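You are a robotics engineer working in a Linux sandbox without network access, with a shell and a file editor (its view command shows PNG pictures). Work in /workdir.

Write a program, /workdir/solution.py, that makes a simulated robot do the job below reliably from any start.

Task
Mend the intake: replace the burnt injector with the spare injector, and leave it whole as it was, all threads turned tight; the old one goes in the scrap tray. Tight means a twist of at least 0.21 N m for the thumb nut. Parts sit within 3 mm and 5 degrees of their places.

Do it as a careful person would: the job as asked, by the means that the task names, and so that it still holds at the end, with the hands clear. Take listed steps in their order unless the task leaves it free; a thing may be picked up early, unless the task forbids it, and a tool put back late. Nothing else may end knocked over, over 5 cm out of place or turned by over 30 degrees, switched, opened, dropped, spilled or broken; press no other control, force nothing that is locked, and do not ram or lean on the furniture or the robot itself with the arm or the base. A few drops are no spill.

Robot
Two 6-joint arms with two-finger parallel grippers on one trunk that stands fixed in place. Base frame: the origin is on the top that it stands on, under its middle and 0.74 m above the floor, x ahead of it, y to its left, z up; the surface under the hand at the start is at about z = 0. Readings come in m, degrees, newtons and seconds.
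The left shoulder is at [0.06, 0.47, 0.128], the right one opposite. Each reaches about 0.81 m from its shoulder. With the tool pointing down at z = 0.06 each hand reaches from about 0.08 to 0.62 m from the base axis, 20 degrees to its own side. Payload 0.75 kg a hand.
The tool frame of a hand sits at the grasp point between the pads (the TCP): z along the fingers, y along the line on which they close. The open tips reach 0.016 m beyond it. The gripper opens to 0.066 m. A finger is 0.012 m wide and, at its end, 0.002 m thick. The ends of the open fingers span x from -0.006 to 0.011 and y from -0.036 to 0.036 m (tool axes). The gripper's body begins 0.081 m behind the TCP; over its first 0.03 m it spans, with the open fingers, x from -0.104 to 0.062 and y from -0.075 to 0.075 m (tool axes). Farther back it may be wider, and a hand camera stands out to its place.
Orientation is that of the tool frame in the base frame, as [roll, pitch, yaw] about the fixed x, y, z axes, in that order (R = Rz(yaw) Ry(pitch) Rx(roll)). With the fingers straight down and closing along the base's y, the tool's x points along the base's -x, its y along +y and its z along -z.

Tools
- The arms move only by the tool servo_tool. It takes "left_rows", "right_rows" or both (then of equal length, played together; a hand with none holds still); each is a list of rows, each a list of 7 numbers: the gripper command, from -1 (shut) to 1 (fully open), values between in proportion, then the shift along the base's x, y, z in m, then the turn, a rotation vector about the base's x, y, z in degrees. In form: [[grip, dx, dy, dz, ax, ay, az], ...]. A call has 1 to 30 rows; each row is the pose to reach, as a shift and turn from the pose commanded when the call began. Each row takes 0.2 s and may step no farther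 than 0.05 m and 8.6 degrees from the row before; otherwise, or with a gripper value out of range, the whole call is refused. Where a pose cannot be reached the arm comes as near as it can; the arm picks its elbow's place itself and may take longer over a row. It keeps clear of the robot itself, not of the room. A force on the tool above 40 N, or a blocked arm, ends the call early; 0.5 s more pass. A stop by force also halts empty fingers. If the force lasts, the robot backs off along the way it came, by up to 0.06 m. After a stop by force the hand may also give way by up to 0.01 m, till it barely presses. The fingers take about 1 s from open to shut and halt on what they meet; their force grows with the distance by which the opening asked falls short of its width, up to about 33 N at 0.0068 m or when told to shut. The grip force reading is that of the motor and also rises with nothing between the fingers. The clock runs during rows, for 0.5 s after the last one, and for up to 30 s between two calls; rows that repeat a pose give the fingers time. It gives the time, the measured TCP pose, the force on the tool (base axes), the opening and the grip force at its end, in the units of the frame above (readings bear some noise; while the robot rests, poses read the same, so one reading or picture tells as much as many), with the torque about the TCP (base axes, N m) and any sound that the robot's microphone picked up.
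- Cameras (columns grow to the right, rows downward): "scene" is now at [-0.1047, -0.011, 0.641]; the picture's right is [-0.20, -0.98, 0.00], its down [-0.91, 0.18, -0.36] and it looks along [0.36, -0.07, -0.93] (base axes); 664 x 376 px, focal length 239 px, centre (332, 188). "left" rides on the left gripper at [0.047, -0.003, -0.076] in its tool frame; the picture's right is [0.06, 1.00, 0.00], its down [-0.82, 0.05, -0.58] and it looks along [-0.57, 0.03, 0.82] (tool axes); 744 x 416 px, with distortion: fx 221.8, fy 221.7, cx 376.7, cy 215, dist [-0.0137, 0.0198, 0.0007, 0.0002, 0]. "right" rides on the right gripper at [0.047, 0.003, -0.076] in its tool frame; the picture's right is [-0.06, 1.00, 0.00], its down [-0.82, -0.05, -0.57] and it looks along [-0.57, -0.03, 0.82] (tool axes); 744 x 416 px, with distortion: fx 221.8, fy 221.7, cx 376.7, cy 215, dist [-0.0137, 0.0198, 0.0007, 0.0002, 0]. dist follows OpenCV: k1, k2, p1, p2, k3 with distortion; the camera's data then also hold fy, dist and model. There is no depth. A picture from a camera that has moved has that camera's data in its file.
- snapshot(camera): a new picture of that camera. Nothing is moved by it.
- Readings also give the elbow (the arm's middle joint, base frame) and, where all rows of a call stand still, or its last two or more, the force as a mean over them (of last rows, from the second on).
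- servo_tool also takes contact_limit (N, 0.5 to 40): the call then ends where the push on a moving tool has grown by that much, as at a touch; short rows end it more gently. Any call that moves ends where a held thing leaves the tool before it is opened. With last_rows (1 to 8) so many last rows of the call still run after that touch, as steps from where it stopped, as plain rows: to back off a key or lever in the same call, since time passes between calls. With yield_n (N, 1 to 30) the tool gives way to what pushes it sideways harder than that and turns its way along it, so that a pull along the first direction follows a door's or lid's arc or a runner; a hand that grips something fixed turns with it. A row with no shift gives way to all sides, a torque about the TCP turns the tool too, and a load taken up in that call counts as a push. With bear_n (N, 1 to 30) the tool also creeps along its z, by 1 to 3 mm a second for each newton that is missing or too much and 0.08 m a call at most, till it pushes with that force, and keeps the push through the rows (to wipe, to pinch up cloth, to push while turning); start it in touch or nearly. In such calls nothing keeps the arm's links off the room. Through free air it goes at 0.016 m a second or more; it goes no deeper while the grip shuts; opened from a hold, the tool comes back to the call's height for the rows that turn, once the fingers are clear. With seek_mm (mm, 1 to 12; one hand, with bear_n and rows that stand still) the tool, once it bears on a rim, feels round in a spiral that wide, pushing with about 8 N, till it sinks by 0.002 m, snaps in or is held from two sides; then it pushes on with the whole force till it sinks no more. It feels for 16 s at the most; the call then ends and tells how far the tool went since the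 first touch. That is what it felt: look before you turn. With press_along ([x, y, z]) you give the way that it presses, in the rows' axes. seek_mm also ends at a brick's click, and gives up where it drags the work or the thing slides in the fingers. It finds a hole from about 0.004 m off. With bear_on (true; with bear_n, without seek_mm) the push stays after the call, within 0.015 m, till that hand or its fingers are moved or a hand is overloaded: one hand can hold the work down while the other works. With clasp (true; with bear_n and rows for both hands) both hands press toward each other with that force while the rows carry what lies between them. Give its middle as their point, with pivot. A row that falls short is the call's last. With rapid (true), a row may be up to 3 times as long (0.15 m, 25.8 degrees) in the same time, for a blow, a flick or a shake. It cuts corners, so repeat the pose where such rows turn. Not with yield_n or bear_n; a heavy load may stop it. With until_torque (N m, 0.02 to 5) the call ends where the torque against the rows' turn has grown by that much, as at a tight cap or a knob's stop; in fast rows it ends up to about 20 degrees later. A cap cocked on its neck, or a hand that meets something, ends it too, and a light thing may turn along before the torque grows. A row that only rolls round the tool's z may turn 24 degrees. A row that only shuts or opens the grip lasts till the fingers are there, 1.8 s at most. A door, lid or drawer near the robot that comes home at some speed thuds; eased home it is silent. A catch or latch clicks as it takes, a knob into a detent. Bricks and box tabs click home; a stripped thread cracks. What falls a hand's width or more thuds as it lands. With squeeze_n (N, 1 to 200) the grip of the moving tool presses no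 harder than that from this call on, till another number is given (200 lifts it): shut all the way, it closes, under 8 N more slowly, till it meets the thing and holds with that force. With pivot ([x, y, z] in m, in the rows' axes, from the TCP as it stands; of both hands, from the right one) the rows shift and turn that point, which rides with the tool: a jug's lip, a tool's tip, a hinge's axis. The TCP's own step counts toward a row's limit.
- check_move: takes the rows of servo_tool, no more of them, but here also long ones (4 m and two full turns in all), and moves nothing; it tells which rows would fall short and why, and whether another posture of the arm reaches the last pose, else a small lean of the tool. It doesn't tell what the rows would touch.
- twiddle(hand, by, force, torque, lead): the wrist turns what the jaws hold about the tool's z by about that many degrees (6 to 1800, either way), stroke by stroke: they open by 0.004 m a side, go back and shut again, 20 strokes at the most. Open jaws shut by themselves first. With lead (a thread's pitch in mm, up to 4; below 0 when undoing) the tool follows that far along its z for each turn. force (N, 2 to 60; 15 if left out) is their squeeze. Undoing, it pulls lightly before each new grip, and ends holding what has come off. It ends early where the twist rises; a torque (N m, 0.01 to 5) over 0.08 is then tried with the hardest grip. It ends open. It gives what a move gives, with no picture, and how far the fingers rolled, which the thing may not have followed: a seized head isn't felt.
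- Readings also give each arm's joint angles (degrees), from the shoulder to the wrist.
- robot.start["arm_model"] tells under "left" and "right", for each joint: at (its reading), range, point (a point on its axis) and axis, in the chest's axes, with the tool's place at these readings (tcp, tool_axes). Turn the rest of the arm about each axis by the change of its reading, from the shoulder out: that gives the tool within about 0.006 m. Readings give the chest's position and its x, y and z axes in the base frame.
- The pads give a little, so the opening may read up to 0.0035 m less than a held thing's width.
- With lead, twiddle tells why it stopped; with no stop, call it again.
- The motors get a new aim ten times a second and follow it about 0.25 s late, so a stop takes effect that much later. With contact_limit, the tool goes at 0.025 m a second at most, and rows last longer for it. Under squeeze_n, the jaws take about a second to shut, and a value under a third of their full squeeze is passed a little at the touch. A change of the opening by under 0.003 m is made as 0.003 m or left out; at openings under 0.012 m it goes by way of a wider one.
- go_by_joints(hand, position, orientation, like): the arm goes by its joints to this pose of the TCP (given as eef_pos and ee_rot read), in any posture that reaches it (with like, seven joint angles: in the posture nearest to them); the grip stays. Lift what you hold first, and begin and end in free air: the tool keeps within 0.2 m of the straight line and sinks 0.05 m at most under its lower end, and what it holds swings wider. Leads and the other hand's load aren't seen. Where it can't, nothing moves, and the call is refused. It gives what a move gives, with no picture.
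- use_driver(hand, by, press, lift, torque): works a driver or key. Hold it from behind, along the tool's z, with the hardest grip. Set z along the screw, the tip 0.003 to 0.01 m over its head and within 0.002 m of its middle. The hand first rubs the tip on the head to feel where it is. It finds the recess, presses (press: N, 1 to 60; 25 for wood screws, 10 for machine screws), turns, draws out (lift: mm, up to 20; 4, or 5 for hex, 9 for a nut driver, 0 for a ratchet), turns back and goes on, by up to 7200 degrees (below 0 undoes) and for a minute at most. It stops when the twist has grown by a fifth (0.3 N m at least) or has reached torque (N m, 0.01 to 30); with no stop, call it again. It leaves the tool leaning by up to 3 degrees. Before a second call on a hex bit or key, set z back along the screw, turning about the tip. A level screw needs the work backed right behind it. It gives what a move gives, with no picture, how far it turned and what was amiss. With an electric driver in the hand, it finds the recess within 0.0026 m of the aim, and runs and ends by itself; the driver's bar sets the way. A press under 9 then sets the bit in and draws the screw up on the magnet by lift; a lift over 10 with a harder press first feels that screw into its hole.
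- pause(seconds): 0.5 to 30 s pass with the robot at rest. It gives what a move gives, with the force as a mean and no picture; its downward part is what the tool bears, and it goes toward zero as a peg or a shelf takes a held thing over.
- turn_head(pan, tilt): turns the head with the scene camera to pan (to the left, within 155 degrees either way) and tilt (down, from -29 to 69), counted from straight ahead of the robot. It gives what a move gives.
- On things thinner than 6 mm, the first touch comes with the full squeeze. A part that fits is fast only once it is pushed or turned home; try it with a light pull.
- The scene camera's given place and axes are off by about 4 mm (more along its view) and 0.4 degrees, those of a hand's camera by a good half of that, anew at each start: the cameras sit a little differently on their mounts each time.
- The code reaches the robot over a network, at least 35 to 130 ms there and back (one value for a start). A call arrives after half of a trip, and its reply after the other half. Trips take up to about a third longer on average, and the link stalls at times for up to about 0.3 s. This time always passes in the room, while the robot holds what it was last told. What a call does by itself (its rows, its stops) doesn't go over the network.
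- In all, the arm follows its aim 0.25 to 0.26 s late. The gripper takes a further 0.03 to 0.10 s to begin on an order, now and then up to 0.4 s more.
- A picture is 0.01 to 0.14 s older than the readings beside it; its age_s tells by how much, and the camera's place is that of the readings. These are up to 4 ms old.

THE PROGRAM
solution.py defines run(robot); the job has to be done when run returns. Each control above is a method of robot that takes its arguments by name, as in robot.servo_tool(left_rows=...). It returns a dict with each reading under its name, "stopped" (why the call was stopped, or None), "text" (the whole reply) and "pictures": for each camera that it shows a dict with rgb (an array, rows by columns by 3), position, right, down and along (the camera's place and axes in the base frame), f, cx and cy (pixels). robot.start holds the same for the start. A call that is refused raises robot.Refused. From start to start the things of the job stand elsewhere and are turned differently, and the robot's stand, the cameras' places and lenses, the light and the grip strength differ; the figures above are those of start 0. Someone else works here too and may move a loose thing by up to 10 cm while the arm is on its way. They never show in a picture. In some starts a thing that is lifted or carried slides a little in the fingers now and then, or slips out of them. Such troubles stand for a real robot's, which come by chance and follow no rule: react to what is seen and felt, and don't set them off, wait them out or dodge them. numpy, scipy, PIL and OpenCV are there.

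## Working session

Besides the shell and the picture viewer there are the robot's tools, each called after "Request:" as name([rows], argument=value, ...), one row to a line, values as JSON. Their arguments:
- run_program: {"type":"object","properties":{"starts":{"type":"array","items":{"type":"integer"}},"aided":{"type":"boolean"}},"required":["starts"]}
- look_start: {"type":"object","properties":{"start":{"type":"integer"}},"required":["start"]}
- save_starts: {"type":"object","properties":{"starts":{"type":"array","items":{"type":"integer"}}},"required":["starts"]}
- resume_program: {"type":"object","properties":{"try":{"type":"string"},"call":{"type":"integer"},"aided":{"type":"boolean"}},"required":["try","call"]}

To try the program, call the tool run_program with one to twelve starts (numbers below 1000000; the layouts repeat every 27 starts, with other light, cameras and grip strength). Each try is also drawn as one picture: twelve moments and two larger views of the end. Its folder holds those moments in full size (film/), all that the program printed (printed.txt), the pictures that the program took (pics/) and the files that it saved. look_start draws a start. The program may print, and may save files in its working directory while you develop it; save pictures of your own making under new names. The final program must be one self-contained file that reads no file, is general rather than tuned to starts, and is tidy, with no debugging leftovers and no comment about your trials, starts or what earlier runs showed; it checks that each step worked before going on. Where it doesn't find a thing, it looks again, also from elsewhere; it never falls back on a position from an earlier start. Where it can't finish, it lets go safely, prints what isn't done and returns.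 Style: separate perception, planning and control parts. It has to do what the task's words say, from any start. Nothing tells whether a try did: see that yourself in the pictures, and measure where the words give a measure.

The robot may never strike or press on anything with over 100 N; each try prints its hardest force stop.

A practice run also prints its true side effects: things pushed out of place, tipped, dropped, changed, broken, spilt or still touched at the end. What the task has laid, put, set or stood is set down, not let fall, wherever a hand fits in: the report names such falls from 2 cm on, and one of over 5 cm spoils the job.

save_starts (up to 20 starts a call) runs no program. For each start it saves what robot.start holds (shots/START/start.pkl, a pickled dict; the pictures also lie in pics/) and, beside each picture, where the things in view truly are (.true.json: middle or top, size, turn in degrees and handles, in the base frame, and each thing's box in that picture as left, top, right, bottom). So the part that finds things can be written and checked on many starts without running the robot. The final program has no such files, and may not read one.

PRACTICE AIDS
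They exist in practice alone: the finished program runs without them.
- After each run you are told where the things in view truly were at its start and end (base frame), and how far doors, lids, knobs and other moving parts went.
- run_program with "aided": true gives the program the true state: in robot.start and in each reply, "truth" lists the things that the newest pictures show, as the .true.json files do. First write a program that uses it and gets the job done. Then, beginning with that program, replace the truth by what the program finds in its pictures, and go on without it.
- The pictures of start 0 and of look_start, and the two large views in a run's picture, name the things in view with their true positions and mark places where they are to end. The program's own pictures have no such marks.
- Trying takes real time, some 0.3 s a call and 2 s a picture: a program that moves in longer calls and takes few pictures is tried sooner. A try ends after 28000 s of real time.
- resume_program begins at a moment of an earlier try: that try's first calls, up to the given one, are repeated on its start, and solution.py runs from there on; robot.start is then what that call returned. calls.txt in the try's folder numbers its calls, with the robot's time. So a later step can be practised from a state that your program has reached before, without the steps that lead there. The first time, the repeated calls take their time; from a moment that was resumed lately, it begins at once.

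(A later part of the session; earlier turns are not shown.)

```bash
cd /workdir; ls; ls runs | tail; wc -l dev/src/*; grep -nE "Setback|press|track|inhand|TRANSFER|free" runs/020_start0/printed.txt | cut -c1-220 | head -200
```

```text
dev
pics
runs
shots
solution.py
start0
011_start4
012_start4
013_start4
014_start4
015_start4
016_start4
017_start4
018_start4
019_start4
020_start0
  111 dev/src/10_geometry.py
  143 dev/src/20_solids.py
  138 dev/src/25_things.py
  215 dev/src/30_views.py
  157 dev/src/35_find.py
   86 dev/src/36_hand.py
  137 dev/src/38_scene.py
   58 dev/src/40_arm.py
  309 dev/src/45_plan.py
  214 dev/src/60_control.py
  448 dev/src/65_job.py
 2016 total
8:[ 10   28]   track thumb nut True [117.4  12.7 127.5] y-0.1 t0.0 0.65/71 TRUE [120.  14. 143.] y-90.0 t0
10:[ 15   32]   track thumb nut True [117.3  12.4 128.1] y-0.1 t0.0 0.70/72 TRUE [120.  14. 143.] y-90.0 t0
12:[ 18   36]   track thumb nut True [117.3  12.6 127.8] y-0.2 t0.1 0.61/71 0.62/76 TRUE [120.  14. 143.] y-90.0 t0
30:[ 67  108]   free False
34:[ 76  122]   free True
37:[ 79  128]   inhand True 0.57/77 0.58/75 [ 0.6 -0.   0. ] [0.  0.4 0.1] [116.2 236.6  41.6] y-0.5 t0.7 TRUE [119. 238.  57.] y-90.0 t0
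39:[ 81  130]   inhand True 0.63/75 0.66/76 [-0.  -0.1  0.5] [0.  0.2 0.1] [117.7 239.7  23.9] y-0.1 t0.4 TRUE [120. 241.  41.] y-89.0 t0
40:[ 91  139]   press True from [ 0.5  0.4 22.2] to [ 0.2 -0.2 -1.3] F [ 0.   4.  20.4]
42:[ 95  143]   track thumb nut True [117.2 239.1   3.4] y-0.1 t0.0 0.92/72 TRUE [120. 240.  20.] y-89.0 t0
43:[ 95  143] TRANSFER fuel cap ('left', 'lean 0', 'yaw -90', 0.022, np.float64(0.0)) stop None 0.1s
45:[ 98  149]   track fuel cap True [117.3  48.5 121.9] y-0.5 t0.2 0.63/118 TRUE [120.  45. 133.] y-90.0 t0
47:[101  152]   track fuel cap True [117.3  48.5 121.9] y-0.7 t0.2 0.57/123 0.59/124 TRUE [120.  45. 133.] y-90.0 t0
49:[103  154]   track fuel cap True [117.3  48.6 122.3] y-0.6 t0.3 0.47/128 0.50/129 TRUE [120.  45. 133.] y-90.0 t0
53:[107  163]   inhand True 0.63/148 0.63/148 [-0.8  0.1 -1.3] [ 0.  -1.5 -0.1] [264.4 359.9  22.9] y-44.7 t1.2 TRUE [262. 357.  33.] y-134.0 t1
55:[109  166]   inhand True 0.68/149 0.68/150 [ 0.1  0.  -0.2] [ 0.   0.1 -0. ] [260.7 359.3   4.9] y-45.0 t0.5 TRUE [257. 356.  15.] y-135.0 t1
56:[113  170]   press True from [ 0.2 -0.1  6.3] to [ 1.5 -1.3  1.3] F [-4.6  0.8 21.3]
58:[117  173]   track fuel cap True [260.9 358.3   2.4] y-45.1 t0.3 0.84/132 TRUE [257. 356.  12.] y-135.0 t0
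59:[117  173] TRANSFER burnt injector ('right', 'lean 0', 'yaw -0', 0.0196, np.float64(2.1)) stop None 1.3s
62:[124  194]   track burnt injector True [117.4  48.5  66. ] y-0.3 t0.1 0.76/121 TRUE [113.  50. 100.] y-90.0 t1
64:[127  197]   track burnt injector True [117.3  48.5  66.1] y-0.2 t0.1 0.69/138 TRUE [113.  50. 100.] y-90.0 t1
66:[130  200]   track burnt injector True [117.3  48.4  65.9] y-0.2 t0.1 0.68/137 TRUE [113.  50. 100.] y-90.0 t1
70:[135  210]   inhand True 0.53/143 0.53/143 [-0.2 -0.  -0.4] [-0.3 -0.   0.5] [ 119.4 -173.4   25.7] y-54.8 t0.5 TRUE [ 117. -166.   59.] y-144.0 t2
71:[135  210]   track scrap tray True [ 121.  -175.1   -0.8] y-54.1 t0.1 0.98/72 TRUE [ 122. -172.   23.] y-54.0 t0
73:[137  212]   inhand True 0.55/140 0.56/141 [-0.1  0.  -0. ] [-0.1 -0.1  0.2] [ 119.5 -175.3    8.1] y-54.4 t0.3 TRUE [ 117. -168.   42.] y-144.0 t1
74:[137  212]   track scrap tray True [ 121.4 -175.    -1.2] y-54.1 t0.2 0.98/66 TRUE [ 122. -172.   23.] y-54.0 t0
75:[143  217]   press True from [1.1 1.4 6.6] to [0.2 1.7 1.3] F [ 0.8 -1.  15.9]
77:[147  221]   track burnt injector True [ 121.8 -173.1    4. ] y-53.1 t0.1 0.70/129 TRUE [ 119. -166.   38.] y-143.0 t0
79:[151  232]   track spare injector True [ 71.3 177.4   0.4] y133.2 t0.2 0.68/120 TRUE [ 78. 173.  34.] y44.0 t0
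81:[151  232] TRANSFER spare injector ('left', 'lean 0', 'yaw 133', 0.0196, np.float64(0.4)) stop None 1.3s
83:[154  242]   track spare injector True [ 71.4 177.    0.8] y134.1 t0.2 0.75/137 TRUE [ 78. 173.  34.] y44.0 t0
85:[157  245]   track spare injector True [ 71.4 177.1   0.6] y133.9 t0.2 0.71/143 TRUE [ 78. 173.  34.] y44.0 t0
87:[159  247]   track spare injector True [ 71.  177.3   0.1] y134.1 t0.3 0.56/150 0.56/155 TRUE [ 78. 173.  34.] y44.0 t0
91:[164  260]   inhand True 0.50/150 0.50/158 [ 0.4  0.1 -0.2] [-0.1  0.2  0.8] [116.   51.  107.2] y-0.7 t1.3 TRUE [112.  52. 142.] y-90.0 t2
93:[166  262]   inhand True 0.44/152 0.47/160 [ 0.  0. -0.] [-0.1 -0.  -0. ] [117.5  48.5  90.4] y0.0 t0.2 TRUE [113.  50. 125.] y-90.0 t1
94:[179  274]   press True from [-0.  -1.6 25.8] to [ 0.6 -0.7 -0.6] F [-1.1 -1.9  9.8]
96:[183  278]   track spare injector True [117.6  48.6  64.8] y0.6 t0.1 0.61/146 0.63/143 TRUE [113.  50. 100.] y-90.0 t1
97:[183  278] TRANSFER fuel cap ('left', 'lean 0', 'yaw -135', 0.022, np.float64(0.1)) stop None 0.1s
99:[186  285]   track fuel cap True [270.4 374.3   2.4] y-44.9 t0.3 0.88/124 TRUE [277. 387.  12.] y-134.0 t0
101:[189  289]   track fuel cap False [270.4 374.3   2.4] y-44.9 t0.3 0.10/138 0.11/142 TRUE [294. 413.  12.] y-133.0 t0
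102:Setback while trying to fit the fuel cap: the fuel cap isn't where it was.
104:[192  292]   track fuel cap True [297.5 415.7   1.8] y-43.4 t0.2 0.82/90 TRUE [294. 413.  12.] y-133.0 t0
106:[192  292] TRANSFER fuel cap ('left', 'lean 0', 'yaw -133', 0.022, np.float64(0.0)) stop None 0.1s
108:[195  297]   track fuel cap True [297.9 416.3   2.5] y-43.5 t0.3 0.80/141 TRUE [294. 413.  12.] y-133.0 t0
110:[197  299]   track fuel cap True [298.4 416.5   2.3] y-43.6 t0.3 0.82/143 TRUE [294. 413.  12.] y-133.0 t0
112:[199  301]   track fuel cap True [298.8 416.7   2.3] y-43.5 t0.2 0.70/143 TRUE [294. 413.  12.] y-133.0 t0
116:[204  312]   inhand True 0.59/142 0.59/135 [ 1.   0.  -0.2] [-0.  -0.2 -1.1] [116.1  50.2 158.2] y1.2 t0.3 TRUE [119.  46. 170.] y-88.0 t1
118:[206  314]   inhand True 0.63/143 0.62/141 [ 0.1  0.  -0.2] [-0.1  0.1  0. ] [116.9  49.  142.9] y-0.3 t0.4 TRUE [119.  45. 154.] y-90.0 t2
119:[214  322]   press True from [-0.5  0.3 21.9] to [ 0.6 -0.6  1. ] F [0.6 1.  6.8]
121:[218  325]   track fuel cap True [117.2  49.  121.4] y-0.1 t0.3 0.50/130 0.54/125 TRUE [120.  46. 133.] y-90.0 t1
123:[219  325]   track spare injector True [123.8  44.8  66.9] y7.3 t11.7 0.32/62 0.63/56 TRUE [113.  50. 100.] y-90.0 t1
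124:[219  325] TRANSFER fuel cap ('left', 'lean 0', 'yaw -90', 0.022, np.float64(0.0)) stop None 0.1s
126:[222  329]   track fuel cap True [117.3  48.7 121.7] y-0.2 t0.2 0.56/115 0.57/113 TRUE [120.  46. 133.] y-90.0 t1
128:[224  332]   track fuel cap True [117.3  48.6 121.4] y-0.2 t0.2 0.56/124 0.56/119 TRUE [120.  46. 133.] y-90.0 t1
130:[226  334]   track fuel cap True [117.6  48.6 122.1] y0.3 t0.3 0.38/125 0.44/132 TRUE [120.  46. 133.] y-90.0 t1
134:[230  344]   inhand True 0.67/154 0.67/156 [-0.6 -0.  -0.8] [-0.1 -1.6  0. ] [262.3 360.6  21.1] y90.5 t2.0 TRUE [266. 362.  30.] y1.0 t1
136:[232  346]   inhand True 0.68/151 0.68/151 [-0.  0.  0.] [-0.1 -0.   0. ] [260.1 360.    4.9] y89.9 t0.2 TRUE [263. 361.  14.] y0.0 t1
137:[234  348]   press True from [ 0.  -0.1  4.9] to [ 0.3 -1.3  2.1] F [-1.7  0.6 15.6]
139:[238  352]   track fuel cap True [260.6 358.1   3.3] y90.0 t0.6 0.81/140 TRUE [264. 359.  12.] y0.0 t0
140:[238  352] TRANSFER spare injector ('left', 'lean 12', 'yaw 7', 0.0196, np.float64(1.2)) stop None 0.7s
142:[241  359]   track spare injector True [122.2  45.5  67. ] y-1.1 t6.6 0.63/155 TRUE [113.  50. 100.] y-90.0 t0
144:[244  362]   track spare injector True [119.2  46.5  67.2] y-1.2 t3.2 0.66/153 TRUE [113.  50. 100.] y-90.0 t0
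146:[247  365]   track spare injector True [118.8  46.6  67.5] y-1.4 t3.0 0.51/155 0.56/162 TRUE [113.  50. 100.] y-90.0 t0
150:[251  371]   inhand True 0.50/159 0.50/159 [-0.   0.  -0.2] [-0.1  0.2 -0.5] [117.2  49.3 107.6] y0.3 t0.5 TRUE [113.  51. 141.] y-89.0 t3
152:[253  373]   inhand True 0.46/158 0.45/162 [ 0.3  0.  -0.3] [-0.1  0.2  0.1] [117.4  48.7  91.8] y-0.2 t0.4 TRUE [113.  51. 125.] y-89.0 t3
153:[263  382]   press True from [ 0.1 -0.2 25.8] to [ 0.4 -0.6  0.8] F [0.  2.9 9.8]
155:[267  386]   track spare injector True [117.5  48.3  65.7] y0.2 t0.1 0.64/144 TRUE [113.  50. 100.] y-89.0 t1
156:[267  386] TRANSFER fuel cap ('left', 'lean 1', 'yaw 0', 0.022, np.float64(0.1)) stop None 0.3s
158:[270  393]   track fuel cap True [260.5 357.8   3.5] y90.1 t0.8 0.83/142 TRUE [264. 359.  12.] y0.0 t0
160:[272  394]   track fuel cap True [260.1 358.    3.2] y90.2 t0.9 0.79/142 TRUE [264. 359.  12.] y0.0 t0
162:[274  396]   track fuel cap True [260.1 358.6   2.7] y90.1 t1.0 0.70/141 TRUE [264. 359.  12.] y0.0 t0
166:[279  406]   inhand True 0.60/148 0.60/144 [-0.5  0.1  0.2] [-0.  -0.4 -0.3] [118.5  49.9 156.4] y-0.3 t0.3 TRUE [121.  46. 168.] y-90.0 t1
168:[281  408]   inhand True 0.61/146 0.61/145 [-0.1  0.   0.3] [-0.  -0.2 -0. ] [118.1  48.6 143.6] y-0.2 t0.3 TRUE [121.  45. 155.] y-90.0 t1
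169:[290  417]   press True from [ 0.7  0.3 22.6] to [ 0.1  0.1 -0.2] F [-0.1 -1.3 12.2]
171:[294  420]   track fuel cap True [117.   48.8 122.2] y-0.5 t0.3 0.56/126 0.60/120 TRUE [120.  45. 133.] y-90.0 t1
173:[295  420]   track spare injector True [123.3  43.4  66.9] y6.6 t12.3 0.39/68 0.63/53 TRUE [113.  50. 100.] y-89.0 t1
174:[295  420] TRANSFER fuel cap ('left', 'lean 0', 'yaw -90', 0.022, np.float64(0.0)) stop None 0.1s
176:[298  424]   track fuel cap True [117.2  48.5 122.5] y-0.4 t0.2 0.54/124 0.57/119 TRUE [120.  45. 133.] y-90.0 t1
178:[300  426]   track fuel cap True [117.3  48.5 122. ] y-0.5 t0.3 0.58/119 0.59/115 TRUE [120.  45. 133.] y-90.0 t1
180:[302  429]   track fuel cap True [117.4  48.5 122.8] y-0.4 t0.3 0.42/128 0.48/116 TRUE [120.  45. 133.] y-90.0 t1
184:[306  439]   inhand True 0.67/148 0.67/145 [-0.8  0.  -0.4] [-0.2 -1.8 -0.5] [260.8 359.6  20.2] y90.9 t2.3 TRUE [264. 360.  30.] y1.0 t2
186:[308  440]   inhand True 0.69/142 0.69/142 [-0.1  0.1  0.1] [-0.1 -0.2 -0. ] [258.8 359.9   4.5] y90.2 t0.4 TRUE [262. 360.  14.] y0.0 t2
187:[312  444]   press True from [ 0.4 -0.4  5.1] to [ 1.6 -0.4  2.3] F [-1.1  0.7 13.2]
189:[316  448]   track fuel cap True [261.2 359.8   3.3] y90.0 t0.3 0.79/129 TRUE [265. 361.  12.] y0.0 t0
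190:[316  448] TRANSFER spare injector ('left', 'lean 12', 'yaw 7', 0.0196, np.float64(1.2)) stop None 0.9s
192:[319  456]   track spare injector True [121.7  44.9  66.8] y-0.7 t6.9 0.67/143 TRUE [113.  50. 100.] y-90.0 t1
194:[322  459]   track spare injector True [118.9  46.3  67.2] y-0.9 t3.5 0.67/159 TRUE [113.  50. 100.] y-90.0 t1
196:[325  462]   track spare injector True [118.7  46.2  67.4] y-1.2 t3.4 0.53/163 0.56/167 TRUE [113.  50. 100.] y-90.0 t1
200:[329  468]   inhand True 0.51/161 0.51/160 [-0.3  0.1 -0.2] [-0.1 -0.2 -0.3] [118.4  49.1 108.9] y0.4 t0.4 TRUE [114.  51. 143.] y-89.0 t3
202:[331  470]   inhand True 0.46/160 0.46/157 [ 0.2  0.1 -0.1] [-0.1  0.2 -0.1] [118.2  48.6  93.3] y-0.1 t0.5 TRUE [114.  50. 126.] y-89.0 t3
203:[345  483]   press True from [-0.7 -0.7 28.5] to [ 0.4 -0.2  0.1] F [ 0.1  1.4 13.5]
205:[349  487]   track spare injector True [117.5  48.3  65.6] y-0.1 t0.1 0.59/145 0.61/139 TRUE [113.  50. 100.] y-90.0 t0
206:[349  487] TRANSFER fuel cap ('left', 'lean 0', 'yaw 0', 0.022, np.float64(0.1)) stop None 0.1s
208:[352  495]   track fuel cap True [260.8 359.4   3.8] y90.0 t0.5 0.82/138 TRUE [265. 361.  12.] y0.0 t0
210:[357  499]   track fuel cap True [260.8 359.8   3.3] y90.1 t0.7 0.84/139 TRUE [265. 361.  12.] y0.0 t0
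212:[359  501]   track fuel cap True [261.1 360.2   3. ] y90.1 t0.9 0.73/140 TRUE [265. 361.  12.] y0.0 t0
216:[364  511]   inhand True 0.64/139 0.64/140 [-0.6  0.1  0.1] [ 0.  -0.6 -0.5] [114.8  51.  157. ] y-0.1 t0.3 TRUE [118.  47. 168.] y-90.0 t1
218:[366  513]   inhand True 0.61/140 0.63/145 [-0.1  0.   0.2] [ 0.  -0.1  0. ] [118.9  47.9 143. ] y-0.1 t0.2 TRUE [121.  44. 154.] y-90.0 t1
219:[377  523]   press True from [ 0.6  0.1 22.1] to [ 0.4 -0.1  0. ] F [-0.5  2.4 14.1]
221:[381  527]   track fuel cap True [117.2  48.6 122.5] y-0.3 t0.3 0.53/118 0.57/129 TRUE [120.  45. 133.] y-90.0 t1
223:[382  527]   track spare injector True [123.7  44.4  66.9] y5.7 t11.6 0.38/64 0.63/55 TRUE [113.  50. 100.] y-90.0 t1
224:[382  527] TRANSFER fuel cap ('left', 'lean 0', 'yaw -90', 0.022, np.float64(0.0)) stop None 0.1s
226:[385  531]   track fuel cap True [117.2  48.5 122.4] y-0.5 t0.3 0.56/123 0.61/115 TRUE [120.  45. 133.] y-90.0 t1
228:[387  534]   track fuel cap True [117.3  48.5 122.5] y-0.4 t0.3 0.52/122 0.54/114 TRUE [120.  45. 133.] y-90.0 t1
230:[389  536]   track fuel cap False [117.4  48.5 121. ] y-0.4 t0.0 0.38/125 0.47/112 TRUE [120.  45. 133.] y-90.0 t1
231:Setback while trying to set the fuel cap aside: the fuel cap isn't where it was.
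233:[392  540]   track fuel cap True [117.   48.4 122.1] y-0.4 t0.3 0.50/121 0.56/117 TRUE [120.  45. 133.] y-90.0 t1
235:[392  540] TRANSFER fuel cap ('left', 'lean 0', 'yaw -90', 0.022, np.float64(0.1)) stop None 0.1s
237:[395  545]   track fuel cap True [116.8  48.4 122.5] y-0.3 t0.5 0.56/117 0.60/113 TRUE [120.  45. 133.] y-90.0 t1
239:[397  547]   track fuel cap True [117.   48.5 122.7] y-0.1 t0.7 0.54/126 0.57/120 TRUE [120.  45. 133.] y-90.0 t1
241:[399  549]   track fuel cap True [117.2  48.3 122.4] y-0.2 t0.9 0.42/127 0.52/123 TRUE [120.  45. 133.] y-90.0 t1
245:[404  560]   inhand True 0.66/144 0.65/147 [-0.9 -0.   0.6] [-0.1 -0.7 -0.5] [263.9 360.5  21.4] y91.0 t1.0 TRUE [268. 362.  30.] y1.0 t1
247:[406  561]   inhand True 0.66/144 0.66/142 [-0.2  0.   0.3] [-0.1 -0.1  0.1] [260.1 360.2   4. ] y90.2 t0.1 TRUE [264. 361.  13.] y0.0 t1
248:[408  564]   press True from [0.  0.2 4. ] to [0.5 0.1 2.5] F [-2.8  3.5 22. ]
250:[412  568]   track fuel cap True [260.6 359.4   3. ] y89.5 t0.7 0.82/141 TRUE [264. 361.  12.] y0.0 t0
251:[412  568] TRANSFER spare injector ('left', 'lean 12', 'yaw 6', 0.0196, np.float64(1.2)) stop None 0.9s
253:[415  576]   track spare injector True [122.3  44.6  67.2] y-0.8 t7.6 0.62/146 0.67/158 TRUE [113.  50. 100.] y-89.0 t1
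255:[418  579]   track spare injector True [119.3  46.2  67.4] y-0.7 t4.1 0.66/160 TRUE [113.  50. 100.] y-89.0 t1
257:[421  582]   track spare injector True [119.   46.1  67.8] y-1.2 t3.9 0.54/156 0.56/157 TRUE [113.  50. 100.] y-89.0 t1
261:[427  589]   inhand True 0.40/157 0.40/155 [-0.3 -0.   0.1] [-0.1 -0.8 -0.2] [118.4  49.2 107.9] y0.0 t0.8 TRUE [113.  52. 141.] y-89.0 t6
263:[429  591]   inhand True 0.41/154 0.41/127 [-0.3  0.   0.2] [-0.1 -0.3  0.2] [117.4  47.6  92. ] y-0.2 t0.3 TRUE [112.  50. 125.] y-89.0 t6
264:[433  595]   press True from [-0.2 -0.7 27.5] to [ 0.3 -0.5 22.6] F [ 0.9 -0.8 12.1]
266:[435  596]   inhand True 0.42/153 0.42/153 [-0.   0.  -0.1] [-0.  -0.1 -0.1] [118.   50.1  90.9] y-0.1 t0.4 TRUE [113.  52. 124.] y-89.0 t6
267:[438  600]   press True from [ 0.1 -0.5 26.4] to [-0.1  0.1 23.5] F [ 0.  -2.8 10.8]
269:[440  601]   inhand True 0.38/154 0.41/123 [ 0.2 -0.  -0.1] [-0.   0.2  0.1] [117.5  48.9  92.7] y-0.3 t0.2 TRUE [113.  51. 126.] y-89.0 t6
270:[445  606]   press True from [ 0.1  0.3 27.2] to [ 1.5  0.  23.3] F [ 0.8 -1.2 12.5]
272:[447  607]   inhand True 0.39/159 0.43/129 [-0.2  0.   0.1] [-0.  -0.2  0.1] [119.2  47.9  93.1] y-0.1 t0.1 TRUE [114.  50. 126.] y-89.0 t6
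273:[451  612]   press True from [ 0.8 -0.2 26.4] to [ 0.5  0.2 23.4] F [ 0.9 -0.8 12.7]
275:[453  613]   inhand True 0.39/155 0.40/123 [ 0.1  0.  -0.2] [-0.   0.1  0. ] [117.6  49.1  91.5] y-0.1 t0.3 TRUE [113.  51. 124.] y-89.0 t6
276:[456  616]   press True from [ 0.5  0.  26.4] to [ 0.7  0.4 24.1] F [ 0.9  0.5 10.1]
278:[458  617]   inhand True 0.42/153 0.42/153 [ 0.1 -0.  -0. ] [-0.   0.2 -0. ] [117.2  49.6  93.2] y-0.2 t0.1 TRUE [113.  52. 126.] y-89.0 t6
279:[467  626]   press True from [ 0.2  0.3 27.4] to [ 1.4 -0.9  6.7] F [ 0.4 -0.8  7.1]
280:Setback while trying to fit the spare injector: the part won't go down.
283:[470  629]   inhand True 0.45/150 0.44/150 [-0.1  0.   0.1] [-0.  -0.2 -0.5] [116.2  47.4 108.4] y0.1 t0.2 TRUE [112.  50. 141.] y-89.0 t4
285:[472  631]   inhand True 0.42/151 0.43/150 [ 0.2  0.1 -0.1] [-0.1  0.2  0. ] [117.   48.9  92.9] y0.2 t0.2 TRUE [112.  51. 125.] y-89.0 t4
286:[482  640]   press True from [-0.3  0.3 26.9] to [ 1.3 -0.8  2.1] F [ 0.8 -2.7 11.8]
288:[486  644]   track spare injector True [117.5  48.6  63.4] y1.0 t0.2 0.65/131 TRUE [113.  50. 100.] y-89.0 t1
289:[486  644] TRANSFER fuel cap ('left', 'lean 1', 'yaw -1', 0.022, np.float64(0.1)) stop None 0.1s
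291:[489  651]   track fuel cap True [260.3 359.    3.5] y89.5 t0.9 0.82/136 TRUE [264. 361.  12.] y0.0 t0
293:[491  653]   track fuel cap True [260.6 359.5   3. ] y89.6 t1.0 0.81/134 TRUE [264. 361.  12.] y0.0 t0
295:[493  655]   track fuel cap True [260.6 359.9   2.6] y89.7 t1.1 0.75/137 TRUE [264. 361.  12.] y0.0 t0
299:[498  665]   inhand True 0.58/145 0.60/144 [-0.2  0.1 -0.2] [ 0.  -0.2  0.9] [117.   49.6 156.4] y-1.2 t0.2 TRUE [119.  46. 168.] y-91.0 t1
301:[500  668]   inhand True 0.60/142 0.60/134 [-0.   0.   0.1] [-0. -0. -0.] [117.1  48.3 143.1] y-0.5 t0.1 TRUE [120.  45. 154.] y-90.0 t1
302:[503  671]   press True from [-0.2 -0.2 22.1] to [ 0.6 -0.4 16.3] F [ 1.3 -2.9  3.1]
304:[505  672]   inhand True 0.63/148 0.60/139 [-0.2 -0.  -0.2] [-0.  -1.5  0.1] [117.2  47.4 144.6] y-0.1 t1.5 TRUE [120.  44. 156.] y-90.0 t1
305:[517  684]   press True from [ 0.3 -0.5 22.5] to [ 0.  -0.1  0.4] F [ 0.9 -2.  12.7]
307:[521  688]   track fuel cap True [117.   48.6 122.7] y-0.4 t0.2 0.53/121 0.59/115 TRUE [119.  45. 133.] y-90.0 t1
309:[522  688]   track spare injector True [124.3  44.4  67. ] y6.3 t12.3 0.33/65 0.61/58 TRUE [113.  50. 100.] y-90.0 t1
310:[522  688] TRANSFER fuel cap ('left', 'lean 0', 'yaw -90', 0.022, np.float64(0.0)) stop None 0.1s
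312:[525  692]   track fuel cap True [117.2  48.5 122.5] y-0.3 t0.3 0.55/122 0.58/112 TRUE [119.  45. 133.] y-90.0 t1
314:[527  695]   track fuel cap True [117.2  48.5 122.2] y-0.9 t0.2 0.52/124 0.55/115 TRUE [119.  45. 133.] y-90.0 t1
316:[529  698]   track fuel cap True [117.4  48.6 123. ] y-0.5 t0.3 0.39/125 0.49/117 TRUE [119.  45. 133.] y-90.0 t1
320:[533  708]   inhand True 0.68/146 0.68/146 [-0.8  0.  -0.7] [-0.1 -1.8 -0.8] [260.9 358.8  20.5] y91.1 t2.3 TRUE [264. 360.  30.] y1.0 t1
322:[535  710]   inhand True 0.69/142 0.69/142 [-0.1  0.   0.1] [-0.  -0.1  0. ] [259.5 359.6   4.8] y89.9 t0.4 TRUE [263. 360.  14.] y0.0 t1
323:[537  712]   press True from [-0.7 -0.4  4.8] to [-0.  -0.6  2.1] F [-2.1 -0.1 20.4]
325:[541  716]   track fuel cap True [259.3 359.2   3. ] y89.6 t0.3 0.79/147 TRUE [263. 361.  12.] y0.0 t0
326:[541  716] TRANSFER spare injector ('left', 'lean 12', 'yaw 6', 0.0196, np.float64(1.2)) stop None 1.1s
328:[544  724]   track spare injector True [122.3  44.8  67.2] y-1.3 t7.5 0.63/156 TRUE [113.  50. 100.] y-90.0 t1
330:[547  728]   track spare injector True [119.3  46.4  67.4] y-1.1 t4.0 0.68/153 TRUE [113.  50. 100.] y-90.0 t1
332:[550  731]   track spare injector True [119.2  46.5  67.2] y-0.9 t3.9 0.54/155 0.58/163 TRUE [113.  50. 100.] y-90.0 t1
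336:[557  740]   inhand True 0.55/159 0.56/157 [ 1.1 -0.2  0.2] [-0.1  0.7 -0.9] [119.7  49.2 107.7] y1.1 t0.5 TRUE [116.  50. 141.] y-89.0 t3
338:[559  742]   inhand True 0.50/154 0.50/155 [ 0.   0.  -0.2] [-0.1  0.1  0.3] [117.6  47.9  93.8] y-0.4 t0.4 TRUE [113.  49. 127.] y-90.0 t2
339:[571  754]   press True from [ 0.1  0.1 26.4] to [ 0.5 -0.3  1.4] F [-0.3 -0.8 11.8]
341:[575  758]   track spare injector True [117.5  48.4  65.6] y0.3 t0.1 0.63/147 TRUE [113.  50. 100.] y-89.0 t1
342:[575  758] TRANSFER fuel cap ('left', 'lean 0', 'yaw -0', 0.022, np.float64(0.1)) stop None 0.2s
344:[578  765]   track fuel cap True [259.3 358.9   3.6] y89.5 t0.5 0.79/133 TRUE [263. 361.  12.] y0.0 t0
346:[580  767]   track fuel cap True [258.9 359.5   3.2] y89.6 t0.7 0.77/142 TRUE [263. 361.  12.] y0.0 t0
348:[582  769]   track fuel cap True [259.2 359.7   2.9] y89.7 t0.8 0.72/137 TRUE [263. 361.  12.] y0.0 t0
352:[588  780]   inhand True 0.61/146 0.61/146 [-0.3  0.1  0.2] [-0.  -0.4  0.4] [117.8  47.3 153.5] y-0.5 t0.1 TRUE [120.  43. 165.] y-90.0 t1
354:[590  782]   inhand True 0.61/144 0.61/142 [-0.1  0.   0.2] [-0.  -0.2  0.1] [117.6  49.2 144.7] y-0.6 t0.1 TRUE [120.  45. 156.] y-90.0 t1
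355:[600  792]   press True from [ 0.3  0.7 23.7] to [ 0.8  0.9 -0.4] F [ 0.6  0.5 14.5]
357:[604  795]   track fuel cap True [117.5  48.8 121.5] y-0.6 t0.3 0.51/118 0.58/119 TRUE [120.  45. 133.] y-90.0 t1
359:[605  795]   track spare injector True [122.6  43.2  66.9] y6.4 t11.7 0.39/64 0.57/58 TRUE [113.  50. 100.] y-90.0 t0
360:[605  795] TRANSFER fuel cap ('left', 'lean 0', 'yaw -91', 0.022, np.float64(0.0)) stop None 0.2s
362:[608  800]   track fuel cap True [117.3  48.6 122.3] y-0.4 t0.2 0.57/124 0.58/116 TRUE [120.  45. 133.] y-90.0 t1
364:[610  803]   track fuel cap True [117.3  48.5 121.6] y-0.6 t0.2 0.50/121 0.56/120 TRUE [120.  45. 133.] y-90.0 t1
366:[613  806]   track fuel cap True [117.5  48.6 122.8] y-0.3 t0.3 0.41/127 0.45/129 TRUE [120.  45. 133.] y-90.0 t1
370:[618  818]   inhand True 0.67/150 0.67/148 [-0.5  0.1 -0.2] [ 0.1 -1.5  0.7] [262.1 361.2  22. ] y89.5 t2.0 TRUE [265. 363.  30.] y0.0 t1
372:[620  820]   inhand True 0.69/142 0.70/141 [-0.1 -0.   0.2] [ 0.1 -0.2 -0.1] [260.6 360.3   5. ] y90.3 t0.3 TRUE [264. 361.  14.] y0.0 t1
373:[622  822]   press True from [0.5 0.3 5. ] to [0.  0.7 2.2] F [-5.8  3.6 25.1]
375:[626  826]   track fuel cap True [260.  359.9   2.9] y90.1 t0.3 0.80/131 TRUE [264. 362.  12.] y0.0 t0
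376:[626  826] TRANSFER spare injector ('left', 'lean 12', 'yaw 6', 0.0196, np.float64(1.2)) stop None 1.1s
378:[629  834]   track spare injector True [121.2  45.4  67. ] y-0.8 t5.8 0.63/159 TRUE [113.  50. 100.] y-90.0 t0
380:[632  838]   track spare injector True [118.7  46.6  67.2] y-0.9 t2.6 0.67/154 TRUE [113.  50. 100.] y-90.0 t0
382:[635  841]   track spare injector True [118.5  46.6  67.2] y-1.2 t2.5 0.54/157 0.60/155 TRUE [113.  50. 100.] y-90.0 t0
386:[642  849]   inhand True 0.43/152 0.43/144 [-0.6 -0.1  0. ] [-0.1 -0.5 -1.7] [118.3  49.8 106.7] y1.8 t0.6 TRUE [114.  51. 139.] y-88.0 t2
388:[644  852]   inhand True 0.45/151 0.46/142 [ 0.  -0.1 -0. ] [-0.2  0.1  0.2] [116.5  48.3  93.2] y-0.3 t0.5 TRUE [112.  50. 126.] y-90.0 t2
389:[656  863]   press True from [ 0.4  0.4 26.4] to [ 1.  -0.6  1.8] F [ 0.1 -0.2 13.2]
391:[660  867]   track spare injector True [117.5  48.7  63.7] y-0.1 t0.2 0.64/135 TRUE [113.  50. 100.] y-90.0 t1
392:[660  867] TRANSFER fuel cap ('left', 'lean 0', 'yaw 0', 0.022, np.float64(0.1)) stop None 0.1s
394:[663  874]   track fuel cap True [259.7 359.9   3.8] y90.2 t0.5 0.82/134 TRUE [264. 362.  12.] y0.0 t0
396:[666  876]   track fuel cap True [259.7 360.4   3.7] y90.2 t0.7 0.78/134 TRUE [264. 362.  12.] y0.0 t0
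398:[668  878]   track fuel cap True [260.2 360.5   3.2] y90.4 t0.9 0.74/140 TRUE [264. 362.  12.] y0.0 t0
402:[673  888]   inhand True 0.60/142 0.60/146 [-0.3  0.1 -0.2] [ 0.1 -0.3  1. ] [116.5  49.5 154.2] y-1.4 t0.4 TRUE [119.  46. 165.] y-91.0 t1
404:[675  891]   inhand True 0.61/142 0.63/146 [-0.  0.  0.] [0. 0. 0.] [118.   47.7 143.4] y-0.1 t0.2 TRUE [120.  44. 155.] y-89.0 t1
405:[680  896]   press True from [ 0.1  0.3 21.9] to [ 0.7 -1.1 17.4] F [ 0.3 -5.5  4.7]
407:[682  897]   inhand True 0.62/143 0.64/149 [-0.  -0.   0.1] [ 0.  -0.1 -0. ] [117.3  48.8 143.8] y0.1 t0.4 TRUE [120.  45. 155.] y-89.0 t1
408:[685  901]   press True from [-0.1  0.1 22.7] to [ 0.7 -0.6 16.9] F [ 0.8 -1.4  6.1]
410:[687  902]   inhand True 0.62/145 0.64/145 [-0.3 -0.  -0.2] [ 0.1 -1.4  0.1] [117.6  47.  145. ] y-0.2 t1.6 TRUE [120.  44. 156.] y-90.0 t1
411:[691  906]   press True from [-0.1 -0.7 22.3] to [ 0.  -1.7 20.2] F [ 0.3 -6.9  1.1]
413:[693  907]   inhand True 0.61/144 0.63/137 [-0.1 -0.   0.1] [-0.  -0.2  0.1] [118.8  50.4 142.7] y-0.2 t0.3 TRUE [121.  47. 154.] y-90.0 t1
```

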